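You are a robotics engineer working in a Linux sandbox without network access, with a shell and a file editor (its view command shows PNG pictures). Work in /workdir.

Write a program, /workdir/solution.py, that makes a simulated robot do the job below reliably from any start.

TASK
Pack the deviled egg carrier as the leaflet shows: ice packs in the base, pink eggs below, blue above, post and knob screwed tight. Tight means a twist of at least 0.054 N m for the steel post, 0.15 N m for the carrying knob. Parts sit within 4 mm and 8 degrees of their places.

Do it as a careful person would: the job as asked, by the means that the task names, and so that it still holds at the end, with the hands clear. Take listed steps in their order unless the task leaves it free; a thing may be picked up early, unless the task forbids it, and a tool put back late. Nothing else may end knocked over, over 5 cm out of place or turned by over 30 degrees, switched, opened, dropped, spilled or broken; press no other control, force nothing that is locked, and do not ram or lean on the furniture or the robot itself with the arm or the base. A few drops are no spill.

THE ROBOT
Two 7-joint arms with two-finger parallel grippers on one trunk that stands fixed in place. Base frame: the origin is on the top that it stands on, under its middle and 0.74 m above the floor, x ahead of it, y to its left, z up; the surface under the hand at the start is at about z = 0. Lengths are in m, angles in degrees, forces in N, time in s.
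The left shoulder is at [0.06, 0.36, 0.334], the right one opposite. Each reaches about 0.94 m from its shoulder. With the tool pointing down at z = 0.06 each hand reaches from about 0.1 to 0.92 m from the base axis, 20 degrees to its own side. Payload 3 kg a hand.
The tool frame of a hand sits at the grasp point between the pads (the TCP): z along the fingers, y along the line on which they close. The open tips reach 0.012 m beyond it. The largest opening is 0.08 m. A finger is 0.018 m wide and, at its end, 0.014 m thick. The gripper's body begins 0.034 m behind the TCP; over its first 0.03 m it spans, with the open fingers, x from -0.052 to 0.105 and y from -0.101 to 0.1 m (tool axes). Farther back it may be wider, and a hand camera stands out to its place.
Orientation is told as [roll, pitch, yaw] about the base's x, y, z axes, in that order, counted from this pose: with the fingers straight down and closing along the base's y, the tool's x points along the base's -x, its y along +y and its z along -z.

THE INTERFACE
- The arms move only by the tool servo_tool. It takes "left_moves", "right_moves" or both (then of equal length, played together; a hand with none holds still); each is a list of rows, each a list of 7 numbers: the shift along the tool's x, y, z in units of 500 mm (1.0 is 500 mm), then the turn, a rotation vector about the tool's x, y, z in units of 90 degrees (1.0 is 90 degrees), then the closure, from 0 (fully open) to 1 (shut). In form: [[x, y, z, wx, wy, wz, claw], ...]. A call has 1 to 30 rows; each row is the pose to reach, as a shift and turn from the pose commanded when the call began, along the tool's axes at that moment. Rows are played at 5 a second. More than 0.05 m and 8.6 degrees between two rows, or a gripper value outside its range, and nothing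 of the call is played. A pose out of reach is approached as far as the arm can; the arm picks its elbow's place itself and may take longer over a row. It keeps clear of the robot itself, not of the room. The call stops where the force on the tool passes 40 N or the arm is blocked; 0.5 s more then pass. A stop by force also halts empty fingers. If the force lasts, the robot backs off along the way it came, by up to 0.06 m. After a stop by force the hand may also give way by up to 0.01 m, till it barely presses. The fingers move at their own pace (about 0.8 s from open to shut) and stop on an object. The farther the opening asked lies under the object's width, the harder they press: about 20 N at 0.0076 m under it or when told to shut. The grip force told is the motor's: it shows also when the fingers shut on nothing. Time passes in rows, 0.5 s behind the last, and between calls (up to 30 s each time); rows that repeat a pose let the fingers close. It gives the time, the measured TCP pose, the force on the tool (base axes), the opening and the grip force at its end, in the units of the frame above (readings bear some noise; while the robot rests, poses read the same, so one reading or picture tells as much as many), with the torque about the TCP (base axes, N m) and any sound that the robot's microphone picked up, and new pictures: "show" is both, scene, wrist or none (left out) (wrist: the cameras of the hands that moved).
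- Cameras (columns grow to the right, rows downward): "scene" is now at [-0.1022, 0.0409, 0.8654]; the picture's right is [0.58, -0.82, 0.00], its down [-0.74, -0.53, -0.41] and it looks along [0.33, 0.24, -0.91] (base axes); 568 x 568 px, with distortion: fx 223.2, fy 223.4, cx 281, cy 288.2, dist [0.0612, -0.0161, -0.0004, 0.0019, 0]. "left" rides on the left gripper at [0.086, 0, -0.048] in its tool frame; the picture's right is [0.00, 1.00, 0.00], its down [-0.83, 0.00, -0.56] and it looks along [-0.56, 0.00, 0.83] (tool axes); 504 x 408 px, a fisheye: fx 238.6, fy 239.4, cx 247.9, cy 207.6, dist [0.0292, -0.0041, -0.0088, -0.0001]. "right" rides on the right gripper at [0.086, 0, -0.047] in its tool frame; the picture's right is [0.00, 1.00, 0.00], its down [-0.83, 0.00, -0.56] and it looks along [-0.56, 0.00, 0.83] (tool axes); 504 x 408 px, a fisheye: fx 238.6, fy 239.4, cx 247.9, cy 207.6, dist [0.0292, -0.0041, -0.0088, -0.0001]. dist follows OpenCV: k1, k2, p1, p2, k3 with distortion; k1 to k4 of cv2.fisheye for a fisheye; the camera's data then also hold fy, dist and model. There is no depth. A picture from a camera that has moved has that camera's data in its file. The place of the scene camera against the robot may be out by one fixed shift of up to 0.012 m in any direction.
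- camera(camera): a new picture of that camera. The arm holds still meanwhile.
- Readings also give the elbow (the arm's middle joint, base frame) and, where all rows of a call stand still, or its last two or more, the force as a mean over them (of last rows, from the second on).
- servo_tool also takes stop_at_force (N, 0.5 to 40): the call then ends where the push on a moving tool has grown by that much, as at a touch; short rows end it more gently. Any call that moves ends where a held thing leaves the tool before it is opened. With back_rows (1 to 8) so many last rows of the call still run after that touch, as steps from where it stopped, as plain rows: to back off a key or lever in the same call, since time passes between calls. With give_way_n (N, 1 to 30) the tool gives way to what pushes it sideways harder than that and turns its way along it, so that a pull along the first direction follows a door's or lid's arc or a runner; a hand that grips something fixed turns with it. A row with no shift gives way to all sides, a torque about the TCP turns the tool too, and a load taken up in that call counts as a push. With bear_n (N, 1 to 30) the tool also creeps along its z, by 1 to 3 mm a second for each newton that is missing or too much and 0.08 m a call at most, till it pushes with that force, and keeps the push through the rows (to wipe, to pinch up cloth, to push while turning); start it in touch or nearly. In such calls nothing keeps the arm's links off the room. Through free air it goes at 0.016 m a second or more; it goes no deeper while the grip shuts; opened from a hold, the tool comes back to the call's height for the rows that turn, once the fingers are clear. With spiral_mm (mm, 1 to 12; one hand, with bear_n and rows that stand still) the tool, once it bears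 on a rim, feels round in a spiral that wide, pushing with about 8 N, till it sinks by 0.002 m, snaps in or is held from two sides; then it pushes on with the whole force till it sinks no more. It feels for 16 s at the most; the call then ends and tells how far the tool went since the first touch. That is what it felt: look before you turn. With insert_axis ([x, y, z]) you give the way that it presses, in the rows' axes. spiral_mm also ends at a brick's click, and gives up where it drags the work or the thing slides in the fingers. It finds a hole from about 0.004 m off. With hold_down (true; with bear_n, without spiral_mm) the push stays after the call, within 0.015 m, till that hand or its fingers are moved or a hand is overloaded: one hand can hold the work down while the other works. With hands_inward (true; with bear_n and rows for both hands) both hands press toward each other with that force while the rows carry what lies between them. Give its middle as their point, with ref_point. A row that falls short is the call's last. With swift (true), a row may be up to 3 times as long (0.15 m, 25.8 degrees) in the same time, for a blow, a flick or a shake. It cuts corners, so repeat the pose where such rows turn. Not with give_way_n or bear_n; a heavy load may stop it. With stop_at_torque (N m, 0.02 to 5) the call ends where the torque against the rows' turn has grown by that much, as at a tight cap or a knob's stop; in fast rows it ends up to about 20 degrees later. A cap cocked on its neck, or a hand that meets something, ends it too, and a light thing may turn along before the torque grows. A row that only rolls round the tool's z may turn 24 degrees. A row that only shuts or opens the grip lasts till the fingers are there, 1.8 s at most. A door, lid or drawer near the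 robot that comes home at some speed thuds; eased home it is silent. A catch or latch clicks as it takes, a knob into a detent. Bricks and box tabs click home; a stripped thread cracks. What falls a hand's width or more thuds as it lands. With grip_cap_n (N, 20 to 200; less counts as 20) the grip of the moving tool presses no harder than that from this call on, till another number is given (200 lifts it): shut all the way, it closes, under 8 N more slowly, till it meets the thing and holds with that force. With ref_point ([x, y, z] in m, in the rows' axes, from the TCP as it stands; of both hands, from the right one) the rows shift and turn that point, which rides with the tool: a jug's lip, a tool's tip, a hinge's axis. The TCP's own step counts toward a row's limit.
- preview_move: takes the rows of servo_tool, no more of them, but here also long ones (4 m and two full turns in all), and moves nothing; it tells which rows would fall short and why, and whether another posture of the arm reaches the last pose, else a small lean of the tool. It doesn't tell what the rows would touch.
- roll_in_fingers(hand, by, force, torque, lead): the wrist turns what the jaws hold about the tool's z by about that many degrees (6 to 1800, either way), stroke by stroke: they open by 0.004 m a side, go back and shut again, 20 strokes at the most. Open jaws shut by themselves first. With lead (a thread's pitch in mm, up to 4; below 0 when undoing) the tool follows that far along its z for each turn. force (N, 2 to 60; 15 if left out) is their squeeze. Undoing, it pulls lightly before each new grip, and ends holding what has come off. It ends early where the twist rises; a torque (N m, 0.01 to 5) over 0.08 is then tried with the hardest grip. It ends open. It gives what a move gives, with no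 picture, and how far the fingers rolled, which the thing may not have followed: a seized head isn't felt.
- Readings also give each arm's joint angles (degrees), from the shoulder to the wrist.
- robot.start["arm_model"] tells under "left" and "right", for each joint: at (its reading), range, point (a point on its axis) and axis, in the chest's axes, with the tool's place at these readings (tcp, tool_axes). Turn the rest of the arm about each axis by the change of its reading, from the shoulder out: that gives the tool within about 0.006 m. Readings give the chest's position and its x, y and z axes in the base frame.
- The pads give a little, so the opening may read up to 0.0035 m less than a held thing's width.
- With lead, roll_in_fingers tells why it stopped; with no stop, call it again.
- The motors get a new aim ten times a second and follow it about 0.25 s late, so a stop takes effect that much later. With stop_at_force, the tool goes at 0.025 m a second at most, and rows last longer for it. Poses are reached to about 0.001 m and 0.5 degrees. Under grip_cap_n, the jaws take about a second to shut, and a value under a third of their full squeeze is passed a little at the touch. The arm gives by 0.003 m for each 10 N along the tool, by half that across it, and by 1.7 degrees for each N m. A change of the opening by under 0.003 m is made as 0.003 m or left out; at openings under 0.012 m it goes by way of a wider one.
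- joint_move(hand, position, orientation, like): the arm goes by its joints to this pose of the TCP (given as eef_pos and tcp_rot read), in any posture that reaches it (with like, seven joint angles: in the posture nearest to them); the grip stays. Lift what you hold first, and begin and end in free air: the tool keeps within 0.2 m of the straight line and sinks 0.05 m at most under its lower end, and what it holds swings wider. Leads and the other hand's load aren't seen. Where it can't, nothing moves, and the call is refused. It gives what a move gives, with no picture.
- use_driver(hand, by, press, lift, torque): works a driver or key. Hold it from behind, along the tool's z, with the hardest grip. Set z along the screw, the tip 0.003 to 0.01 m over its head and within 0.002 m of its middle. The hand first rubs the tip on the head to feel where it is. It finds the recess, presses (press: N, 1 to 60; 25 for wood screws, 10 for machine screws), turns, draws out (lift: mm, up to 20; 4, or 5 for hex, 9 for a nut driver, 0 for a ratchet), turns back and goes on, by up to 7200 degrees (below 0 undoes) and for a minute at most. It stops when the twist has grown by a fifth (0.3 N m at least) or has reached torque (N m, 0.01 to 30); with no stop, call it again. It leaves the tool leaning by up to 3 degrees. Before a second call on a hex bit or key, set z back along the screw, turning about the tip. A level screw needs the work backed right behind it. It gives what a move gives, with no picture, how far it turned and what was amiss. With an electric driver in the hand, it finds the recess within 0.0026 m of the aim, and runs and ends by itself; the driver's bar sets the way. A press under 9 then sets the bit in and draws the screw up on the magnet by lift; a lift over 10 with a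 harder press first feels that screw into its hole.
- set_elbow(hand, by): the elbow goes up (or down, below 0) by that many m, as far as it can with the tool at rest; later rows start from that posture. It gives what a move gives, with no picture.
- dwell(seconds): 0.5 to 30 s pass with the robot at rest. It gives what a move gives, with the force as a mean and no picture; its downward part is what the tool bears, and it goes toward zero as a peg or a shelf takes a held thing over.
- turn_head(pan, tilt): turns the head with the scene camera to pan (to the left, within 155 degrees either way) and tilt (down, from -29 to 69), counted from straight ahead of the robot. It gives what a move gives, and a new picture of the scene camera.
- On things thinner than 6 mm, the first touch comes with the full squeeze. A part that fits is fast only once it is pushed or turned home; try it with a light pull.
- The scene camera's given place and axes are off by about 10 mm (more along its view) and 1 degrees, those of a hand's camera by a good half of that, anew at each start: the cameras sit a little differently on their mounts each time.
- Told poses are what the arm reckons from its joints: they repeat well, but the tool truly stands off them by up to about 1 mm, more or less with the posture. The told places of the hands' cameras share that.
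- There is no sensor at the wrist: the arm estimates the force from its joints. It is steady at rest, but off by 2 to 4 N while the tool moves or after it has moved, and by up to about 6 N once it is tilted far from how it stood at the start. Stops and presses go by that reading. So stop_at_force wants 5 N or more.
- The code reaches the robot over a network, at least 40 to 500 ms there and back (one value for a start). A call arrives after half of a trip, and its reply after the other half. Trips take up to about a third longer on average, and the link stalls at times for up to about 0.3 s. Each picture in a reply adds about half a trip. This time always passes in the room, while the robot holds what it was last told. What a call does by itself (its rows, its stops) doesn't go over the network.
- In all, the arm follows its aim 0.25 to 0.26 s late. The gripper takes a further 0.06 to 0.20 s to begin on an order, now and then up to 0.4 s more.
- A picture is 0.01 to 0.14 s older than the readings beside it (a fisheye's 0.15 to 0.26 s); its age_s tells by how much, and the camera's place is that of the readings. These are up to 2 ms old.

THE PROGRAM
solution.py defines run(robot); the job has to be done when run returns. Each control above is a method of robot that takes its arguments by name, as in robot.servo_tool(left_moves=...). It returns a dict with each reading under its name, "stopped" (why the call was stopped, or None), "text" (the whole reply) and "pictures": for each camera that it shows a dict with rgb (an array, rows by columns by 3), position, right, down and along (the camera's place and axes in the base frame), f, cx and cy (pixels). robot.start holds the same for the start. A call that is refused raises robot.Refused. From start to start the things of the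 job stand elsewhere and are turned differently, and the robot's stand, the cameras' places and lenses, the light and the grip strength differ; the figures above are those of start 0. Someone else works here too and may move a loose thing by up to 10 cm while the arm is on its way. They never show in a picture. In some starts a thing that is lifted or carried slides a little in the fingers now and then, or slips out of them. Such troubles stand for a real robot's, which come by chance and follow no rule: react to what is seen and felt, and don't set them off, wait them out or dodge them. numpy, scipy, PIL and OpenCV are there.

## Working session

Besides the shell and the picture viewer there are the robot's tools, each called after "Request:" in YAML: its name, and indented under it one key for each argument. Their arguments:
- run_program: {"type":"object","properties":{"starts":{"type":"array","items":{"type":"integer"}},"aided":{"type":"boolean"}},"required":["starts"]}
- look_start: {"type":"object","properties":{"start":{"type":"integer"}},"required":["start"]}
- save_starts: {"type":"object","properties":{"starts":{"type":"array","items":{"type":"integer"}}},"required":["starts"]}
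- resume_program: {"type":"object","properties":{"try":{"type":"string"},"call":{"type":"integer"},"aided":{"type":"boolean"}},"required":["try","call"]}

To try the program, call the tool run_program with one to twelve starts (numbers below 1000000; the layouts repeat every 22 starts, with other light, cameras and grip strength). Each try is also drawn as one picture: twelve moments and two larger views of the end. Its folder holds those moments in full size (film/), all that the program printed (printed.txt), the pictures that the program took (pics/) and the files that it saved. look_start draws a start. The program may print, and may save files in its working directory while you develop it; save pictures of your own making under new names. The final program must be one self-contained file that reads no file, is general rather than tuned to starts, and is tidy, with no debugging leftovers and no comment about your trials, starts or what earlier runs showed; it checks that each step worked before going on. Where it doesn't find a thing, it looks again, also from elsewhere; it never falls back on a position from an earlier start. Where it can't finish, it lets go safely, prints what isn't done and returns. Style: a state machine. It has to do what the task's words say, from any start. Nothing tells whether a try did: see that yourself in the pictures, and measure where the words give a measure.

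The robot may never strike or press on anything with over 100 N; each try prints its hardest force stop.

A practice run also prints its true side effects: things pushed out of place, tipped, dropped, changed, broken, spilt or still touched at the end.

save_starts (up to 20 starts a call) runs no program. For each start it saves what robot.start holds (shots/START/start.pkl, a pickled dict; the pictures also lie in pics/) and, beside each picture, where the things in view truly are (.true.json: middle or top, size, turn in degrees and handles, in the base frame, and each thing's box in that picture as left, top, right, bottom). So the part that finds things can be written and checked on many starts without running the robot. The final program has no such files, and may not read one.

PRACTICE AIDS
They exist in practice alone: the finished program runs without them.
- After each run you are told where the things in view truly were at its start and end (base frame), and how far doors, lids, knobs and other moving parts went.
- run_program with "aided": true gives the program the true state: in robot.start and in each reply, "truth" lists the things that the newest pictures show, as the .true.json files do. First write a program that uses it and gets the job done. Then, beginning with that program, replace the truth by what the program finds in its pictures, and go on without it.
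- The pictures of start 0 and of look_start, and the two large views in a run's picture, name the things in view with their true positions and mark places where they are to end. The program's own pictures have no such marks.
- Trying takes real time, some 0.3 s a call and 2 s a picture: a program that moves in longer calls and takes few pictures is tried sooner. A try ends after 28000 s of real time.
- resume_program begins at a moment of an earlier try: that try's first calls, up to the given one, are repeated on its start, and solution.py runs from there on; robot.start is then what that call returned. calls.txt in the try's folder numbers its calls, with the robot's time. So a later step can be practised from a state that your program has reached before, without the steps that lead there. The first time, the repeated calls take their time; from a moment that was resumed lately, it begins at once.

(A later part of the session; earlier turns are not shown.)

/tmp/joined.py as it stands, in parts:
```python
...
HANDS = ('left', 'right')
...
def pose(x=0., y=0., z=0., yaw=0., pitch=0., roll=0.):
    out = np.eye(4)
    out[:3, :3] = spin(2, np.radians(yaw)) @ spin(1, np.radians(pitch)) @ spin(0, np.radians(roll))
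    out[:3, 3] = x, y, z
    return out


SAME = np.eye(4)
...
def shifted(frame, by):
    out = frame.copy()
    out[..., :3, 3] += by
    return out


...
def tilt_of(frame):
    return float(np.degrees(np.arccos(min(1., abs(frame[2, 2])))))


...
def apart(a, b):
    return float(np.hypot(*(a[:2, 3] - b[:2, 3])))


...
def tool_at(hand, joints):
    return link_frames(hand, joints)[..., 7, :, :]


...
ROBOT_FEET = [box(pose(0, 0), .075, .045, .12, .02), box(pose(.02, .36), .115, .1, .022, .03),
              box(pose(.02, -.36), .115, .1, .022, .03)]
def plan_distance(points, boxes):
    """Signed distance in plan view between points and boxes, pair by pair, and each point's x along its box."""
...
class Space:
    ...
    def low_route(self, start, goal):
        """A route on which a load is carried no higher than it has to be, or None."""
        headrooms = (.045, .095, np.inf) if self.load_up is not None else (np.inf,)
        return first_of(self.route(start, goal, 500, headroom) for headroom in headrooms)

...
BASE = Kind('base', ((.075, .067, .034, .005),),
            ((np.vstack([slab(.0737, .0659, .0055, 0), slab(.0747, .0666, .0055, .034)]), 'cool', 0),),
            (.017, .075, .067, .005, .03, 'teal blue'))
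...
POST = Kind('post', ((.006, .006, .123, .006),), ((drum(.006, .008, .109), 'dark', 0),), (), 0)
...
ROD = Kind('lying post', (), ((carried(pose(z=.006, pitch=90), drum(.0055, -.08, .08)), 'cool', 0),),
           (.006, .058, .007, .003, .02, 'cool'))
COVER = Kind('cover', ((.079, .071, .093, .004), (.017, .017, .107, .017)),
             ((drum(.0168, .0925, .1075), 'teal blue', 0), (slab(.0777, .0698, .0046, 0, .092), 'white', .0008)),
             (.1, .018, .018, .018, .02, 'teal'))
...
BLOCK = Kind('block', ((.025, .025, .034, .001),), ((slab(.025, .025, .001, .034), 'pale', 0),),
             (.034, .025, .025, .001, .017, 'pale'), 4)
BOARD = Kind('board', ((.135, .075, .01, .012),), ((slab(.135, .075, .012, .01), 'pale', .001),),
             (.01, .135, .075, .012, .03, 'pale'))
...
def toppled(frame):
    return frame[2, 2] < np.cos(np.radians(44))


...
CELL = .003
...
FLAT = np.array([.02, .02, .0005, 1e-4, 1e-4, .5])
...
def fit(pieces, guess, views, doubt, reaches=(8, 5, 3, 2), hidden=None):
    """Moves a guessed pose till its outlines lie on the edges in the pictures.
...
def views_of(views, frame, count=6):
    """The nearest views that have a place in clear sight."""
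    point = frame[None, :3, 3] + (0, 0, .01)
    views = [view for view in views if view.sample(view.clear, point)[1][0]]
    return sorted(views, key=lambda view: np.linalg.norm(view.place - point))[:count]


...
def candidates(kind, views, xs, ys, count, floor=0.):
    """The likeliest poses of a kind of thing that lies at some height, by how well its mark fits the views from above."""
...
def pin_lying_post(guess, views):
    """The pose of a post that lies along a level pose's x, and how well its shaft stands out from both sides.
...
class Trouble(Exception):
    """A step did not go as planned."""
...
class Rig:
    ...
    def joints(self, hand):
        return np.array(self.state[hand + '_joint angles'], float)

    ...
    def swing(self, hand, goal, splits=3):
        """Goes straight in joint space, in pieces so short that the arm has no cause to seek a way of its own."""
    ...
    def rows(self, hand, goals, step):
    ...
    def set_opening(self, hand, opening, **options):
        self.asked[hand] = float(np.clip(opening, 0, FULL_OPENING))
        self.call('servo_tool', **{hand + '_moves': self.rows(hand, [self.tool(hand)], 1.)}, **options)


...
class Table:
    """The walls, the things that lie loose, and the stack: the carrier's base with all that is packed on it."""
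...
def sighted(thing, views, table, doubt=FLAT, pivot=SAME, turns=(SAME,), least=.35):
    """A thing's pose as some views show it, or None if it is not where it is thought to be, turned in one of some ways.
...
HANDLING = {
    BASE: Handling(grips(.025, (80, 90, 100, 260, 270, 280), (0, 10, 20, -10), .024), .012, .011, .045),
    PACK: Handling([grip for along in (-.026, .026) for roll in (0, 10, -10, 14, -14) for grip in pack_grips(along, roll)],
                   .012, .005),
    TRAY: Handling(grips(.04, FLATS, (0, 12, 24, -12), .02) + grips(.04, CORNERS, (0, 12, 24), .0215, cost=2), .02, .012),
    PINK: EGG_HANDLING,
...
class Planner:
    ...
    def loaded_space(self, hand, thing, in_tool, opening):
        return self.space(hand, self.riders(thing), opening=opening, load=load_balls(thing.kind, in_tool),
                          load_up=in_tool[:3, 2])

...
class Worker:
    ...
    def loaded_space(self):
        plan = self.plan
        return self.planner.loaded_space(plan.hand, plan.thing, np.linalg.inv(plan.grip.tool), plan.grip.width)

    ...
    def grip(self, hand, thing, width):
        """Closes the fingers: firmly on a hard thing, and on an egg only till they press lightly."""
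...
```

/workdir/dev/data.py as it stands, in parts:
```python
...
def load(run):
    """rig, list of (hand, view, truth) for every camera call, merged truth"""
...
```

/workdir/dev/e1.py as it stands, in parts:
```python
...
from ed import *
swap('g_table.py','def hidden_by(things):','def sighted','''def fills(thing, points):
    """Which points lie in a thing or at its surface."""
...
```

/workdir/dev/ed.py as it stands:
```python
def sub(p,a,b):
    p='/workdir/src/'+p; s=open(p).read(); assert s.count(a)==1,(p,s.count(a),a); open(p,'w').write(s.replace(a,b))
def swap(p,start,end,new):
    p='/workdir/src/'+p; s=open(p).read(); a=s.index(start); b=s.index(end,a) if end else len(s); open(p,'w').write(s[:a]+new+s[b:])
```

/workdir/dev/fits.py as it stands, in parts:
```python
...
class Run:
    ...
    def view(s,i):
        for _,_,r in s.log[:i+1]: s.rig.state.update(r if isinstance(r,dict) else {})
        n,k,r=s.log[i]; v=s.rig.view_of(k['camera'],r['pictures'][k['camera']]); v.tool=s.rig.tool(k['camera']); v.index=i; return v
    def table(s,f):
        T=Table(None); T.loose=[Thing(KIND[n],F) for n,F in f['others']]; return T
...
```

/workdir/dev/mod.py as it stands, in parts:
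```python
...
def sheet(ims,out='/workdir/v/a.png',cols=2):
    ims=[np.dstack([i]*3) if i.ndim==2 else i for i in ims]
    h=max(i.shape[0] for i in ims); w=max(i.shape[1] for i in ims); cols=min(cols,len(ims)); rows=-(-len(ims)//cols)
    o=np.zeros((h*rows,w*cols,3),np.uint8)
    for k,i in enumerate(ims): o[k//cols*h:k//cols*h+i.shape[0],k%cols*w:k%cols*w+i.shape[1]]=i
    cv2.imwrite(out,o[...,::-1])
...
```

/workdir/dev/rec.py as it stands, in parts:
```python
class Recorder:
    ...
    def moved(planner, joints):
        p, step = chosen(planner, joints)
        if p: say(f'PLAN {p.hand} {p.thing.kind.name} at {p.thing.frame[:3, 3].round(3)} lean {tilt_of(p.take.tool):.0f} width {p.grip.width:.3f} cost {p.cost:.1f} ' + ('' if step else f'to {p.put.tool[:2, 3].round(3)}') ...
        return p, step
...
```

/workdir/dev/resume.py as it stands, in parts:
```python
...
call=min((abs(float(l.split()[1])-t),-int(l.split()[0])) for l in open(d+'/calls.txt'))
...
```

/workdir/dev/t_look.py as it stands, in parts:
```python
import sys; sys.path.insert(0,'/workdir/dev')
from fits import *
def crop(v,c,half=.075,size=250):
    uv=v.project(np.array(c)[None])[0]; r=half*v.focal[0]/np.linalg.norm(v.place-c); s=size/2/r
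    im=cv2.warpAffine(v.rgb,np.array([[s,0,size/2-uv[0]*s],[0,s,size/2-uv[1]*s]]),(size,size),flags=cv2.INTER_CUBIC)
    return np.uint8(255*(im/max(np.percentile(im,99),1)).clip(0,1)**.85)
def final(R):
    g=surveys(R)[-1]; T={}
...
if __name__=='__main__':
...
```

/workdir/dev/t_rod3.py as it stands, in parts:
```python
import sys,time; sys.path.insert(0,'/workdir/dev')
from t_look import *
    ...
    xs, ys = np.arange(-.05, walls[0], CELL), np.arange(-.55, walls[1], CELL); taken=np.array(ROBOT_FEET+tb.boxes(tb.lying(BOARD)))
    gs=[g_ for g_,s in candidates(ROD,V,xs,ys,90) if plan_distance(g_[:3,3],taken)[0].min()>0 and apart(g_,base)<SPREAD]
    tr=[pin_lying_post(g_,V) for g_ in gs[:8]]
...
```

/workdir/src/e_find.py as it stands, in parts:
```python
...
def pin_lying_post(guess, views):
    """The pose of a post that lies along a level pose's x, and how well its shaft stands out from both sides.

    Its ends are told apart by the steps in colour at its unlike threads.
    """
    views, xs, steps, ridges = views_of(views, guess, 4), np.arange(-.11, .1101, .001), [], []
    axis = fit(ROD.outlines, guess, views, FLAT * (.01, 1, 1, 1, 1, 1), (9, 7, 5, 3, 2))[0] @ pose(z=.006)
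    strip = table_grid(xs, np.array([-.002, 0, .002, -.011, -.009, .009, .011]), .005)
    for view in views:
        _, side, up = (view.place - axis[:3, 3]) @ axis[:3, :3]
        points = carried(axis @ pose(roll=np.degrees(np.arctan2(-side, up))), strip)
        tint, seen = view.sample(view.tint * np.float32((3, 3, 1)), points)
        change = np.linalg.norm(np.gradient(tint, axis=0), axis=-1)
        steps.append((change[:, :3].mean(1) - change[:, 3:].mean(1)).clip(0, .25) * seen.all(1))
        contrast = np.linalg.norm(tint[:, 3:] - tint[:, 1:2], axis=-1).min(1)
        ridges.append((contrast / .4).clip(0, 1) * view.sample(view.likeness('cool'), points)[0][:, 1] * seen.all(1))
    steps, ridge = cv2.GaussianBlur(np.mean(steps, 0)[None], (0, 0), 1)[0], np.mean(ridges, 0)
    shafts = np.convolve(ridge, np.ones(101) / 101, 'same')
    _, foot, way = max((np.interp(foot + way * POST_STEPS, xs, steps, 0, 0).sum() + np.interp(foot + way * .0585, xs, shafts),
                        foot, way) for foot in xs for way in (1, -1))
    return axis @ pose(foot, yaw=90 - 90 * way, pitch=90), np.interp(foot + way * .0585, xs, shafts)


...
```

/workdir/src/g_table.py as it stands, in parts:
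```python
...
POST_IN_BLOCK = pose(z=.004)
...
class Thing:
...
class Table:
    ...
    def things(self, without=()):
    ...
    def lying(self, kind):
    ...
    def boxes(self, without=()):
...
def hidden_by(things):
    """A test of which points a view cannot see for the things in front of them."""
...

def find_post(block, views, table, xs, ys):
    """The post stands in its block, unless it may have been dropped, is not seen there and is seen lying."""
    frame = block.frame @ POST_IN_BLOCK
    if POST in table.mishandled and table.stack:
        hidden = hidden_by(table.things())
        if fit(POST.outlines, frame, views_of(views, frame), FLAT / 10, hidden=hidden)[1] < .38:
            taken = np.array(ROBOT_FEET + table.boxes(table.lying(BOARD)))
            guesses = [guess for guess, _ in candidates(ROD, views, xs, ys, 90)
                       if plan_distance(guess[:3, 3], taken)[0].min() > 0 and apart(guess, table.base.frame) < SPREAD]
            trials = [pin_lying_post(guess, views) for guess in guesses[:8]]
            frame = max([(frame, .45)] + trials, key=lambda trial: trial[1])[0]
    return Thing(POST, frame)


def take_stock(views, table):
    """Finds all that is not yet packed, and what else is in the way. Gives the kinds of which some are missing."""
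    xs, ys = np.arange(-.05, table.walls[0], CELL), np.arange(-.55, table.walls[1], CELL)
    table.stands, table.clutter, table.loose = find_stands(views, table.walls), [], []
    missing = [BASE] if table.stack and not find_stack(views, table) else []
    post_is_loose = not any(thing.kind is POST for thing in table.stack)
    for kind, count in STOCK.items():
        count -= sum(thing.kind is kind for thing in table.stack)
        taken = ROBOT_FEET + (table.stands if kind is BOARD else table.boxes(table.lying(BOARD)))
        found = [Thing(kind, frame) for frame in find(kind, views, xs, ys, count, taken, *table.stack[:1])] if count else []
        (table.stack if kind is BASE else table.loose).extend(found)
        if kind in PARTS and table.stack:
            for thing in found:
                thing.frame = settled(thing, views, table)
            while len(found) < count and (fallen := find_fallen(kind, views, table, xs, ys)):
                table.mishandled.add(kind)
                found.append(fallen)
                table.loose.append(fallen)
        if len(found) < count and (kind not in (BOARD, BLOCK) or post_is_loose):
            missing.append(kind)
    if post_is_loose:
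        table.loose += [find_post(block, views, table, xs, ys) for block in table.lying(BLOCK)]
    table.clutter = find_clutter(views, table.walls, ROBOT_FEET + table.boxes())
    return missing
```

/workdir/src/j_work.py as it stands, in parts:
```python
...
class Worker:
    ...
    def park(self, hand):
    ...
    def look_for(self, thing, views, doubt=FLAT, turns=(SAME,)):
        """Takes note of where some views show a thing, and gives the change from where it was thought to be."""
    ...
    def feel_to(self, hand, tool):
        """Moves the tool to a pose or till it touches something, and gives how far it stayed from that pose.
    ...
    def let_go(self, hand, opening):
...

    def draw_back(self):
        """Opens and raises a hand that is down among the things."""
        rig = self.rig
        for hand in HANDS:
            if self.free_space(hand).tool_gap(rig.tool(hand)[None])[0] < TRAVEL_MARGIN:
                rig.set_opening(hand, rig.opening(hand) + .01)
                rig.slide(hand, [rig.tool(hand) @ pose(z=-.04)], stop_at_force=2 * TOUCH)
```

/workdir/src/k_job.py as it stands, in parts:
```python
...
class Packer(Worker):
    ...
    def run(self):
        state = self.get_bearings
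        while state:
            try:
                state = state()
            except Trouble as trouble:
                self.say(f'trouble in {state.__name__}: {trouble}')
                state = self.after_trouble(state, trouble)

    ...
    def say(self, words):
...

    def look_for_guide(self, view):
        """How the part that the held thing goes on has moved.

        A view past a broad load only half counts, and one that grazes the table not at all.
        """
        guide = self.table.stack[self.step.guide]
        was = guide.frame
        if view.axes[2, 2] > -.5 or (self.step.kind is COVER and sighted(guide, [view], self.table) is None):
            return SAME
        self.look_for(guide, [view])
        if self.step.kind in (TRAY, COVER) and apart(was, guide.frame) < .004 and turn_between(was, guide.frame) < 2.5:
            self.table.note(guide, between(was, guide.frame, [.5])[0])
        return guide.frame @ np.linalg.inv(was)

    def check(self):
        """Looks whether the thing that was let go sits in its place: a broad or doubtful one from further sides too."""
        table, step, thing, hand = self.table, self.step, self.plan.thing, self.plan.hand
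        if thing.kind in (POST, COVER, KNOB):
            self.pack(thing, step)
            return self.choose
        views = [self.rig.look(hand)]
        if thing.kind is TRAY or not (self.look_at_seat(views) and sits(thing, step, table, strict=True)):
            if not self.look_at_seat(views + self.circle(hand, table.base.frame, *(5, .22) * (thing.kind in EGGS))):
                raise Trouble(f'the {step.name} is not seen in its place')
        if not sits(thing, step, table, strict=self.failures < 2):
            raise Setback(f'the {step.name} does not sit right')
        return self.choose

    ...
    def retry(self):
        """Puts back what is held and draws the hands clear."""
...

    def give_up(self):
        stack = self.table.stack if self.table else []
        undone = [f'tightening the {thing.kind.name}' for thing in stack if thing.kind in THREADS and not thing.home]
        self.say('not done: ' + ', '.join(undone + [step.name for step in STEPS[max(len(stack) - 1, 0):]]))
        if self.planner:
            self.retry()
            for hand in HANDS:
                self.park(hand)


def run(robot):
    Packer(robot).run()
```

```bash
cd /workdir && cat > /tmp/e3.py <<'E'
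import sys; sys.path.insert(0,'/workdir/dev')
from ed import *
swap('g_table.py','def find_post(', 'def take_stock(', '''def find_post(block, views, table, xs, ys):
    """The post stands in its block, unless it may have been dropped and is seen lying by its way to the carrier."""
    frame, base = block.frame @ POST_IN_BLOCK, table.base.frame
    if POST in table.mishandled:
        hidden = hidden_by(table.things())
        if fit(POST.outlines, frame, views_of(views, frame), FLAT / 10, hidden=hidden)[1] < .38:
            taken = np.array(ROBOT_FEET + table.boxes(table.lying(BOARD)))
            trials = [pin_lying_post(guess, views) for guess, _ in candidates(ROD, views, xs, ys, 90)
                      if apart(frame, guess) + apart(guess, base) < apart(frame, base) + .25
                      and plan_distance(guess[:3, 3], taken)[0].min() > 0]
            frame = max([(frame, .6)] + trials, key=lambda trial: trial[1])[0]
    return Thing(POST, frame)


''')
sub('g_table.py', """    if post_is_loose:
        table.loose +=""", """    if post_is_loose and table.stack:
        table.loose +=""")
E
python3 /tmp/e3.py && ./build.sh && sed -i 's/and apart(g_,base)<SPREAD\]/and apart(g_,base)+apart(g_,tb.lying(BLOCK)[0].frame)<apart(base,tb.lying(BLOCK)[0].frame)+.25]/' dev/t_rod3.py && python3 dev/t_rod3.py; grep -n "post is in place\|PLAN.*post" runs/053*/notes.txt | cut -c1-140
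```

```text
2628 solution.py
_start0 90 [(0.88, 1), (0.84, 2), (0.88, 1), (0.64, 206), (0.53, 178), (0.44, 224), (0.88, 4)]
     [ 0.05 -1.    0.  ] [-0.03  1.   -0.  ] 0.83 [-0.   1.5 -1.7] 0.5
_start1 90 [(0.47, 263), (0.66, 159), (0.95, 254), (0.85, 273)]
     [ 0.07 -1.    0.  ] [-0.1   0.99 -0.  ] 0.84 [ -10.   -69.1 -265.4] 0.4
start10 88 [(0.77, 3), (0.88, 1), (0.76, 320), (0.59, 268), (0.71, 294), (0.34, 244), (0.12, 181)]
     [-0.82  0.58  0.  ] [-0.87  0.49 -0.  ] 0.82 [-1.9  1.8 -1.1] 0.6
start15 90 [(0.78, 2), (0.68, 2), (0.72, 2)]
     [0.34 0.94 0.  ] [ 0.36  0.93 -0.  ] 0.84 [0.2 0.2 0.3] 0.4
start16 0 []
_start4 83 [(0.71, 291)]
     [-0.02 -1.   -0.  ] [-0.07 -1.    0.  ] 0.68 [ -7.  -53.6 260.9] 0.3
_start6 90 [(0.64, 6), (0.72, 6), (0.73, 6), (0.72, 331)]
     [-0.27 -0.96  0.  ] [ 0.29  0.96 -0.  ] 0.88 [0.  0.2 1.2] 0.5
_start9 88 [(0.81, 1), (0.58, 347), (0.81, 1), (0.27, 296), (0.74, 215), (0.36, 180)]
     [ 0.76  0.66 -0.  ] [ 0.75  0.66 -0.  ] 0.88 [-2.   1.   0.1] 0.5
runs/053_start660/notes.txt:33: 244   429 s  PLAN left post at [0.238 0.072 0.004] lean 0 width 0.011 cost 0.4 
runs/053_start660/notes.txt:34: 260   458 s  post is in place
runs/053_start683/notes.txt:36: 282   463 s  PLAN right post at [ 0.209 -0.282  0.004] lean 45 width 0.011 cost 1.8 
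runs/053_start683/notes.txt:37: 299   492 s  post is in place
runs/053_start706/notes.txt:36: 261   412 s  PLAN left post at [0.246 0.061 0.004] lean 0 width 0.011 cost 0.4 
runs/053_start706/notes.txt:37: 277   438 s  post is in place
runs/053_start731/notes.txt:34: 253   422 s  PLAN right post at [ 0.439 -0.55   0.004] lean 0 width 0.011 cost 0.4 
runs/053_start731/notes.txt:35: 257   431 s  PLAN right post at [ 0.446 -0.541  0.004] lean 0 width 0.011 cost 0.4 
runs/053_start731/notes.txt:37: 291   482 s  PLAN right post at [ 0.213 -0.252  0.004] lean 45 width 0.011 cost 1.8 
runs/053_start731/notes.txt:38: 306   513 s  post is in place
runs/053_start756/notes.txt:36: 256   422 s  PLAN left post at [ 0.237 -0.275  0.004] lean 45 width 0.011 cost 2.0 
runs/053_start756/notes.txt:37: 272   447 s  post is in place
runs/053_start783/notes.txt:40: 289   512 s  PLAN left post at [ 0.152 -0.13   0.004] lean 0 width 0.011 cost 0.9 
runs/053_start783/notes.txt:41: 304   540 s  post is in place
runs/053_start809/notes.txt:40: 304   584 s  PLAN right post at [ 0.236 -0.246  0.004] lean 30 width 0.011 cost 1.2 
runs/053_start809/notes.txt:41: 320   616 s  post is in place
runs/053_start832/notes.txt:36: 280   468 s  PLAN right post at [ 0.197 -0.266  0.004] lean 45 width 0.011 cost 1.9 
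runs/053_start832/notes.txt:37: 296   497 s  post is in place
```

```bash
cd /workdir && cat > dev/t_rod4.py <<'E'
import sys,time; sys.path.insert(0,'/workdir/dev')
from t_look import *
ims=[]
for d in sorted(glob.glob('/workdir/runs/054*')):
    R=Run(os.path.basename(d)); g,T,close=final(R); V=[R.view(i) for i in g]
    t=[t for t in T if 'post' in t['name']][0]
    loose,base,walls,stands,clutter=pickle.load(open(d+'/table.pkl','rb'))
    tb=Table(walls); tb.stands=stands; tb.loose=[Thing(KIND[k],f) for k,f in loose if k!='post']; tb.stack=[Thing(BASE,base)]; B=tb.lying(BLOCK)[0].frame
    xs, ys = np.arange(-.05, walls[0], CELL), np.arange(-.55, walls[1], CELL); taken=np.array(ROBOT_FEET+tb.boxes(tb.lying(BOARD)))
    for g_,s in candidates(ROD,V,xs,ys,90):
        if plan_distance(g_[:3,3],taken)[0].min()>0 and apart(g_,base)+apart(g_,B)<apart(base,B)+.25:
            f,c=pin_lying_post(g_,V); m=f@pose(z=.0615)
            if c>.6:
                e=apart(m,pose(*t['centre'])); print(d[-7:],'%.2f %.2f'%(s,c),int(1000*e),'gap',int(1000*plan_distance(m[:3,3],taken)[0].min()),m[:2,3].round(2))
                if e>.03: ims.append(crop(views_of(V,m,1)[0],m[:3,3],.1,200))
sheet(ims,cols=8)
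E
python3 dev/t_rod4.py
```

```text
_start0 0.46 0.88 1 gap 36 [0.32 0.29]
_start0 0.34 0.84 2 gap 35 [0.32 0.29]
_start0 0.33 0.88 1 gap 36 [0.32 0.29]
_start0 0.28 0.64 206 gap 10 [0.38 0.49]
_start0 0.24 0.88 4 gap 36 [0.32 0.28]
_start1 0.32 0.66 159 gap -4 [0.26 0.08]
_start1 0.31 0.95 254 gap 2 [0.16 0.16]
_start1 0.29 0.85 273 gap 0 [0.16 0.18]
start10 0.44 0.77 3 gap 12 [0.29 0.19]
start10 0.33 0.88 1 gap 14 [0.29 0.19]
start10 0.30 0.76 320 gap 2 [0.46 0.46]
start10 0.30 0.71 294 gap 4 [0.45 0.43]
start15 0.45 0.78 2 gap 21 [0.36 0.34]
start15 0.42 0.68 2 gap 20 [0.36 0.34]
start15 0.32 0.72 2 gap 21 [0.36 0.34]
_start4 0.29 0.71 291 gap -5 [0.37 0.44]
_start6 0.54 0.64 6 gap 35 [0.33 0.29]
_start6 0.42 0.72 6 gap 35 [0.33 0.29]
_start6 0.40 0.73 6 gap 35 [0.33 0.29]
_start6 0.26 0.72 331 gap 4 [0.35 0.63]
_start9 0.40 0.81 1 gap 13 [ 0.33 -0.14]
_start9 0.33 0.81 1 gap 13 [ 0.33 -0.14]
_start9 0.32 0.74 215 gap -2 [0.37 0.07]
```

View /workdir/v/a.png

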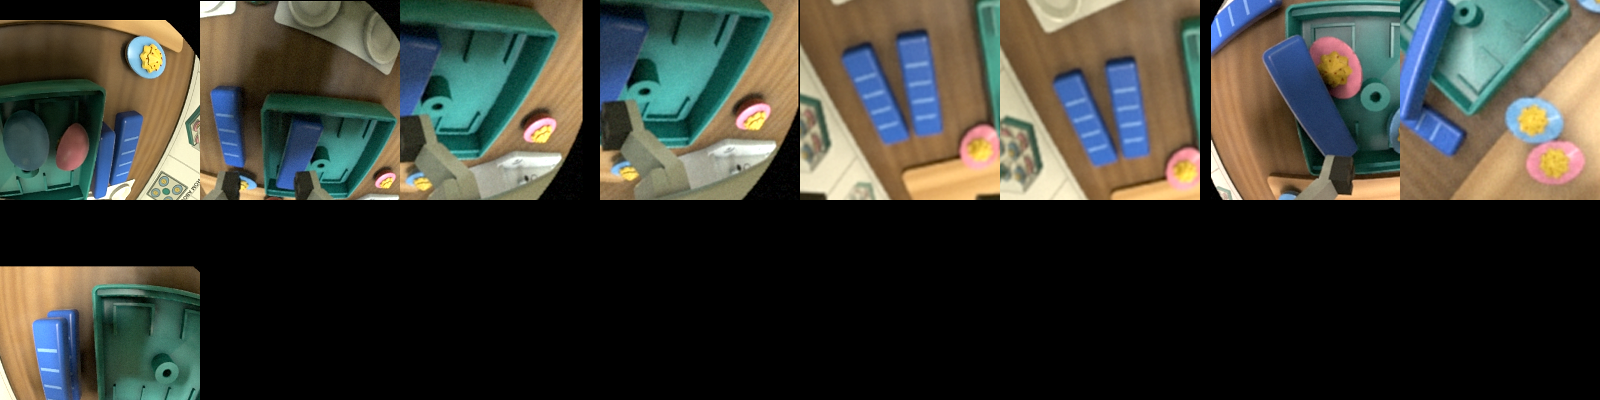

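```bash
cd /workdir && cat > /tmp/e4.py <<'E'
import sys; sys.path.insert(0,'/workdir/dev')
from ed import *
sub('g_table.py', """                      if apart(frame, guess) + apart(guess, base) < apart(frame, base) + .25
                      and plan_distance(guess[:3, 3], taken)[0].min() > 0]
            frame = max([(frame, .6)] + trials, key=lambda trial: trial[1])[0]
""", """                      if apart(frame, guess) + apart(guess, base) < apart(frame, base) + .25]
            trials = [trial for trial in trials if plan_distance(trial[0][:3] @ (0, 0, .06, 1), taken)[0].min() > .005]
            frame = max([(frame, .6)] + trials, key=lambda trial: trial[1])[0]
""")
E
python3 /tmp/e4.py && ./build.sh && python3 dev/t_rod3.py | grep -v "^_\?start.*\[(" ; cat > dev/q17.py <<'E'

def spill(p, share):
    rig, plan = p.rig, p.plan; hand = plan.hand
    way = p.loaded_space().low_route(rig.joints(hand), plan.put.raised)
    track = np.vstack([np.linspace(a, b, 30) for a, b in zip([rig.joints(hand)] + way, way)]); tools = tool_at(hand, track)
    run = np.append(0, np.cumsum(np.linalg.norm(np.diff(tools[:, :3, 3], axis=0), axis=1)))
    at = lambda s: int(min(np.searchsorted(run, s), len(run) - 1)); s = share * min(run[-1], .2)
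    if at(s - .03) > 0: rig.swing(hand, track[at(s - .03)])
    first = rig.rows(hand, [tools[at(s)]], .025); both = rig.rows(hand, [tools[at(s)], tools[at(s + .04)], tools[at(s + .04)]], .025)
    for r in both[max(len(first) - 1, 0):]: r[6] = 1 - (plan.grip.width + .012) / .08
    rig.call('servo_tool', **{hand + '_moves': both[:30]}); rig.asked[hand] = plan.grip.width + .012
    return tools[at(s)]

def probe(p):
    put = p.put; FAULTS = [POST]
    def put_():
        kind = p.plan.thing.kind
        if kind in FAULTS and p.step:
            FAULTS.remove(kind); hand = p.plan.hand; at = spill(p, .35); p.rig.set_opening(hand, 0.); p.taken_at = None
            T = [t for t in p.rig.call('camera', camera='scene').get('truth', []) + p.rig.call('camera', camera=hand).get('truth', []) if 'post' in t['name']]
            raise Trouble(f"DROP {kind.name} " + (f"{T[0]['centre']} tilt {T[0]['tilt']}" if T else ''))
        return put()
    put_.__name__ = 'put'; p.put = put_
    p.run()
E
python3 dev/resume.py 053_start756 422 9 dev/q17.py
```

```text
2628 solution.py
try 053_start756 call 255 time 421.8 stack 8
numpy/_core/fromnumeric.py:3860: RuntimeWarning: Mean of empty slice.
  return _methods._mean(a, axis=axis, dtype=dtype,
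numpy/_core/_methods.py:144: RuntimeWarning: invalid value encountered in scalar divide
  ret = ret.dtype.type(ret / rcount)
Traceback (most recent call last):
  File "/workdir/dev/t_rod3.py", line 12, in <module>
    t0=time.time(); p=find_post(tb.lying(BLOCK)[0],V,tb,xs,ys)
                      ~~~~~~~~~^^^^^^^^^^^^^^^^^^^^^^^^^^^^^^^
  File "/tmp/joined.py", line 1244, in find_post
    trials = [pin_lying_post(guess, views) for guess, _ in candidates(ROD, views, xs, ys, 90)
              ~~~~~~~~~~~~~~^^^^^^^^^^^^^^
  File "/tmp/joined.py", line 910, in pin_lying_post
    _, foot, way = max((np.interp(foot + way * POST_STEPS, xs, steps, 0, 0).sum() + np.interp(foot + way * .0585, xs, shafts),
                   ~~~^^^^^^^^^^^^^^^^^^^^^^^^^^^^^^^^^^^^^^^^^^^^^^^^^^^^^^^^^^^^^^^^^^^^^^^^^^^^^^^^^^^^^^^^^^^^^^^^^^^^^^^^
  File "/tmp/joined.py", line 910, in <genexpr>
    _, foot, way = max((np.interp(foot + way * POST_STEPS, xs, steps, 0, 0).sum() + np.interp(foot + way * .0585, xs, shafts),
                        ~~~~~~~~~^^^^^^^^^^^^^^^^^^^^^^^^^^^^^^^^^^^^^^^^^^
ValueError: fp and xp are not of the same length.
```

```bash
cd /workdir && cat > /tmp/e5.py <<'E'
import sys; sys.path.insert(0,'/workdir/dev')
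from ed import *
sub('e_find.py', """.1101, .001), [], []
""", """.1101, .001), [], []
    if not views:
        return guess, 0.
""")
E
python3 /tmp/e5.py && ./build.sh && python3 dev/t_rod3.py | cut -c1-90; python3 dev/resume.py 053_start756 422 9 dev/q17.py
```

```text
2630 solution.py
_start0 90 [(0.88, 1), (0.84, 2), (0.88, 1), (0.64, 206), (0.53, 178), (0.44, 224), (0.88,
     [ 0.05 -1.    0.  ] [-0.03  1.   -0.  ] 0.83 [-0.   1.5 -1.7] 2.0
_start1 90 [(0.47, 263), (0.66, 159), (0.95, 254), (0.85, 273)]
start10 88 [(0.77, 3), (0.88, 1), (0.76, 320), (0.59, 268), (0.71, 294), (0.34, 244), (0.1
     [-0.82  0.58  0.  ] [-0.87  0.49 -0.  ] 0.82 [-1.9  1.8 -1.1] 2.2
start15 90 [(0.78, 2), (0.68, 2), (0.72, 2)]
     [-0.4  -0.92  0.  ] [ 0.36  0.93 -0.  ] 0.84 [0.2 0.3 0.1] 2.0
start16 0 []
_start4 83 [(0.71, 291)]
_start6 90 [(0.64, 6), (0.72, 6), (0.73, 6), (0.72, 331)]
     [-0.27 -0.96  0.  ] [ 0.29  0.96 -0.  ] 0.88 [0.  0.2 1.2] 3.0
_start9 88 [(0.81, 1), (0.58, 347), (0.81, 1), (0.27, 296), (0.74, 215), (0.36, 180)]
     [ 0.76  0.66 -0.  ] [ 0.75  0.66 -0.  ] 0.88 [-2.   1.   0.1] 2.5
try 053_start756 call 255 time 421.8 stack 8
```

Request:
resume_program:
  try: "053_start756"
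  call: 255
  aided: true

```text
start 756: the program ran to its end; ended at 1069 s after 358 calls; force stops 0; side effects: none; picture: runs/058_start756/film.png
truly, at the start (base frame, m): carrier base middle [0.253, 0.146, 0.017], turned -85.0 degrees; ice pack middle [0.393, 0.108, 0.01], turned -112.0 degrees; ice pack middle [0.487, 0.101, 0.01], turned -84.0 degrees; egg tray middle [0.268, -0.029, 0.021], turned -95.0 degrees; pink deviled egg middle [0.337, 0.461, 0.016], turned 57.0 degrees; pink deviled egg middle [0.052, 0.224, 0.016], turned -32.0 degrees; pink deviled egg middle [0.385, 0.293, 0.026], turned -87.0 degrees; pink deviled egg middle [0.557, 0.409, 0.016], turned 106.0 degrees; egg tray middle [0.428, -0.077, 0.021], turned -92.0 degrees; blue deviled egg middle [0.475, 0.296, 0.026], turned -7.0 degrees; blue deviled egg middle [0.27, 0.279, 0.026], turned -48.0 degrees; blue deviled egg middle [0.447, 0.451, 0.016], turned -76.0 degrees; blue deviled egg middle [0.25, 0.422, 0.018], turned -36.0 degrees; clear cover middle [0.421, -0.282, 0.054], turned -75.0 degrees; steel post middle [0.237, -0.275, 0.066], turned -68.0 degrees; carrying knob middle [0.091, -0.091, 0.017], turned 3.0 degrees
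truly, at the end (base frame, m): carrier base middle [0.362, 0.149, 0.017], turned -91.0 degrees; egg tray middle [0.361, 0.15, 0.049], turned -91.0 degrees; pink deviled egg middle [0.397, 0.188, 0.047], turned 89.0 degrees; pink deviled egg middle [0.397, 0.111, 0.047], turned -91.0 degrees; pink deviled egg middle [0.325, 0.189, 0.047], turned -91.0 degrees; pink deviled egg middle [0.325, 0.111, 0.047], turned -91.0 degrees; egg tray middle [0.428, -0.077, 0.021], turned -92.0 degrees; blue deviled egg middle [0.475, 0.296, 0.026], turned -7.0 degrees; blue deviled egg middle [0.144, 0.002, 0.016], turned 47.0 degrees; blue deviled egg middle [0.447, 0.451, 0.016], turned -76.0 degrees; blue deviled egg middle [0.25, 0.422, 0.018], turned -36.0 degrees; clear cover middle [0.421, -0.282, 0.054], turned -75.0 degrees; steel post middle [0.362, 0.149, 0.086], turned -47.0 degrees; carrying knob middle [0.091, -0.091, 0.017], turned 3.0 degrees; leaflet middle [0.626, 0.146, 0.133], turned -90.0 degrees; serving board middle [0.352, 0.33, 0.005], turned -90.0 degrees
  440 s  trouble in put: DROP post [0.282, -0.144, 0.006] tilt 90
  527 s  trouble in put: the tray is not where it was
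  635 s  trouble in put: the tray is not where it was
  735 s  trouble in put: the tray is not where it was
  840 s  trouble in put: the tray is not where it was
  944 s  trouble in put: the tray is not where it was
calls 359 real 775 cpu 49 MB 259
```

```bash
cd /workdir && cat runs/058_start756/notes.txt | cut -c1-150 && python3 - <<'E'
import sys; sys.path.insert(0,'/workdir/dev')
from fits import *
R=Run('058_start756'); ims=[]
for f in R.fits:
    if f['state']=='look_for_guide' or f['kind']=='post':
        v=R.view(f['views'][0]); print(f['state'],f['kind'],f['views'],v.axes[2,2].round(2),round(tilt_of(v.tool)),f['out'] is None, v.place.round(3))
        if f['kind']=='post': ims.append(v.rgb)
sheet(ims[:1]+ims[-2:],cols=3)
E
```

```text
   3   423 s  PLAN left post at [ 0.237 -0.275  0.004] lean 45 width 0.011 cost 2.0 
  16   440 s  trouble in put: DROP post [0.282, -0.144, 0.006] tilt 90
  53   511 s  PLAN left post at [ 0.286 -0.206  0.006] lean 15 width 0.011 cost 1.7 
  63   527 s  trouble in put: the tray is not where it was
 112   619 s  PLAN left post at [ 0.287 -0.206  0.006] lean 15 width 0.011 cost 1.8 
 122   635 s  trouble in put: the tray is not where it was
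 170   719 s  PLAN left post at [ 0.287 -0.207  0.006] lean 15 width 0.011 cost 2.1 
 180   735 s  trouble in put: the tray is not where it was
 228   825 s  PLAN left post at [ 0.287 -0.208  0.006] lean 15 width 0.011 cost 2.3 
 237   840 s  trouble in put: the tray is not where it was
 283   928 s  PLAN left post at [ 0.287 -0.208  0.006] lean 5 width 0.011 cost 2.3 
 292   944 s  trouble in put: the tray is not where it was
 338  1031 s  PLAN right post at [ 0.287 -0.209  0.006] lean 25 width 0.011 cost 2.8 
 358  1068 s  post is in place
in_hand post [63] -0.76 75 False [0.384 0.12  0.265]
in_hand post [63] -0.76 75 False [0.384 0.12  0.265]
look_for_guide tray [63] -0.76 75 True [0.384 0.12  0.265]
in_hand post [122] -0.76 75 False [0.365 0.112 0.265]
in_hand post [122] -0.76 75 False [0.365 0.112 0.265]
look_for_guide tray [122] -0.76 75 True [0.365 0.112 0.265]
in_hand post [180] -0.76 75 True [0.347 0.115 0.265]
look_for_guide tray [180] -0.76 75 True [0.347 0.115 0.265]
in_hand post [237] -0.76 75 False [0.378 0.186 0.266]
in_hand post [237] -0.76 75 False [0.378 0.186 0.266]
look_for_guide tray [237] -0.76 75 True [0.378 0.186 0.266]
in_hand post [292] -0.64 85 True [0.357 0.203 0.259]
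look_for_guide tray [292] -0.64 85 True [0.357 0.203 0.259]
in_hand post [352] 0.17 65 False [0.412 0.056 0.108]
in_hand post [352] 0.17 65 False [0.412 0.056 0.108]
```

View /workdir/v/a.png

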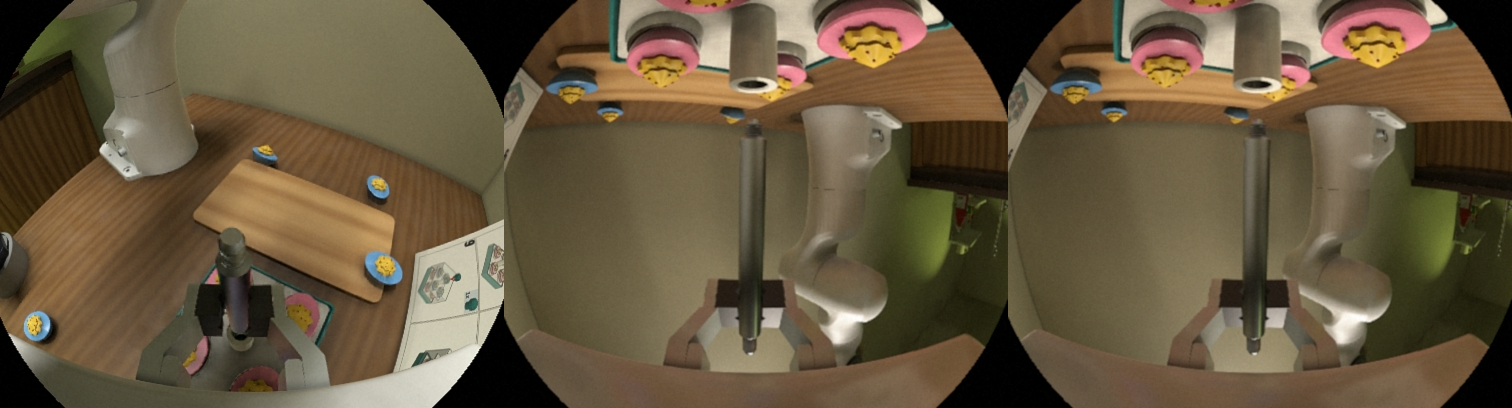

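```bash
cd /workdir && cat > /tmp/e6.py <<'E'
import sys; sys.path.insert(0,'/workdir/dev')
from ed import *
swap('k_job.py', '    def look_for_guide(', '        self.look_for(guide, [view])', '''    def look_for_guide(self, view):
        """How the part that the held thing goes on has moved.

        A view past a broad load only half counts. A hand that took its load up lying down has no view of that part.
        """
        guide = self.table.stack[self.step.guide]
        was, askew = guide.frame, toppled(self.taken_at @ np.linalg.inv(self.plan.grip.tool))
        if askew or (self.step.kind is COVER and sighted(guide, [view], self.table) is None):
            return SAME
''')
sub('k_job.py', """            except Trouble as trouble:
                self.say(f'trouble in""", """            except Exception as trouble:  # whatever went wrong, nothing is to be left hanging in the fingers
                self.say(f'trouble in""")
sub('k_job.py', """        if self.planner:
            self.retry()
            for hand in HANDS:
                self.park(hand)
""", """        if self.planner:
            with contextlib.suppress(Trouble):
                self.retry()
            if self.taken_at is not None:
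                self.set_down()
            for hand in HANDS:
                self.park(hand)
""")
sub('k_job.py', """    def give_up(self):
""", """    def give_up(self):
        \"\"\"Tells what is not done, lets go of what is held and takes the hands away.\"\"\"
""")
sub('j_work.py', """    def draw_back(self):""", '''    def set_down(self):
        """Lowers the held thing straight down till it touches something, and lets it go there."""
        hand = self.plan.hand
        tool = self.rig.tool(hand)
        self.feel_to(hand, shifted(tool, (0, 0, min(self.taken_at[2, 3] - tool[2, 3], 0))))
        self.let_go(hand, self.plan.grip.width + HANDLING[self.plan.thing.kind].release)

    def draw_back(self):''')
sub('k_job.py', '''        """Looks whether the thing that was let go sits in its place: a broad or doubtful one from further sides too."""
''', '''        """Looks whether the thing that was let go sits in its place: a broad or doubtful one from further sides too.

        Post, cover and knob were felt to go down to their seats; screwing and the last look check them again.
        """
''')
E
python3 /tmp/e6.py && ./build.sh final && awk 'length>120 {print FILENAME":"FNR": "$0}' src/*.py
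```

```text
2563 solution.py
src/a_arm.py:173:     balls((-.009, -.09, -.047), (-.009, .09, -.047), 13, .012), balls((.009, -.09, -.047), (.009, .09, -.047), 13, .012),
src/b_room.py:71:         gap = np.minimum((np.minimum(to_walls, spheres[..., 2]) - spheres[..., 3]).min(-1), box_gap(spheres, self.boxes))
src/d_parts.py:29:     white = [drum(share, height) * (.027, .0205, 1) for share, height in ((.45, 0), (.75, .006), (.97, .013), (1, .017))]
src/e_find.py:184:     """The likeliest poses of a kind of thing that lies at some height, by how well its mark fits the views from above."""
src/e_find.py:279:     _, foot, way = max((np.interp(foot + way * POST_STEPS, xs, steps, 0, 0).sum() + np.interp(foot + way * .0585, xs, shafts),
src/g_table.py:168:         found = [Thing(kind, frame) for frame in find(kind, views, xs, ys, count, taken, *table.stack[:1])] if count else []
src/h_plan.py:61:     PACK: Handling([grip for along in (-.026, .026) for roll in (0, 10, -10, 14, -14) for grip in pack_grips(along, roll)],
src/h_plan.py:63:     TRAY: Handling(grips(.04, FLATS, (0, 12, 24, -12), .02) + grips(.04, CORNERS, (0, 12, 24), .0215, cost=2), .02, .012),
src/h_plan.py:165:         ends = [nearest_posture(space.hand, end, joints, 45) for end in (tool @ pose(z=-HOVER), shifted(tool, (0, 0, rise)))]
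src/h_plan.py:169:                 found.append(Landing(tool, *ends, estimate + strain([joints, *ends]).max() - least + max(0., 1 - gap / .02)))
src/h_plan.py:266:                 for up, down in itertools.product(take.landings, landings(spaces[take.space.hand], tool, goal.rise, cost)):
src/h_plan.py:269:                         plan = Plan(take.space.hand, thing, take.grip, goal, up, down, up.cost + down.cost + change.max() / 300)
src/h_plan.py:281:         places = table_grid(np.arange(.1, self.table.walls[0] - .12, .015), np.arange(-.3, self.table.walls[1] - .08, .015))
src/h_plan.py:287:             costs = 15 * sum(unease(hand, places) for hand in hands) - 25 * gaps + np.linalg.norm(places - thing.frame[:3, 3], axis=1)
src/h_plan.py:349:         """The next move that gets a toppled part up: at once, by way of a better place, or once it has room. Or None."""
src/i_steps.py:50:     return [seat for seat in seats if not any(thing.kind is PACK is step.kind and apart(thing.frame, seat) < .02 for thing in table.stack)]
src/i_steps.py:84:     places = table_grid(np.arange(.15, table.walls[0] - .25, .01), np.arange(-.2, table.walls[1] - .2, .01)).reshape(-1, 3)
src/j_work.py:12: VIEW_CHANGES = np.array(sorted(itertools.product((0, .05, .1), (0, -.05, -.1), (0, 25, -25, 50, -50), (0, -12, 12), (0, .05)),
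src/j_work.py:87:                     self.travel(hand, min(options, key=lambda each: strain(each) + np.abs(each - rig.joints(hand)).max() / 200), space)
src/j_work.py:226:             rig.slide(hand, [shifted(here, (0, 0, max(tool[2, 3] + rise - here[2, 3], 0))), shifted(tool @ tip, (0, 0, rise))])
src/j_work.py:255:         """Bears down on a part at a pose and sways it ever more, till it drops. Tells if the tool came down to a height."""
```

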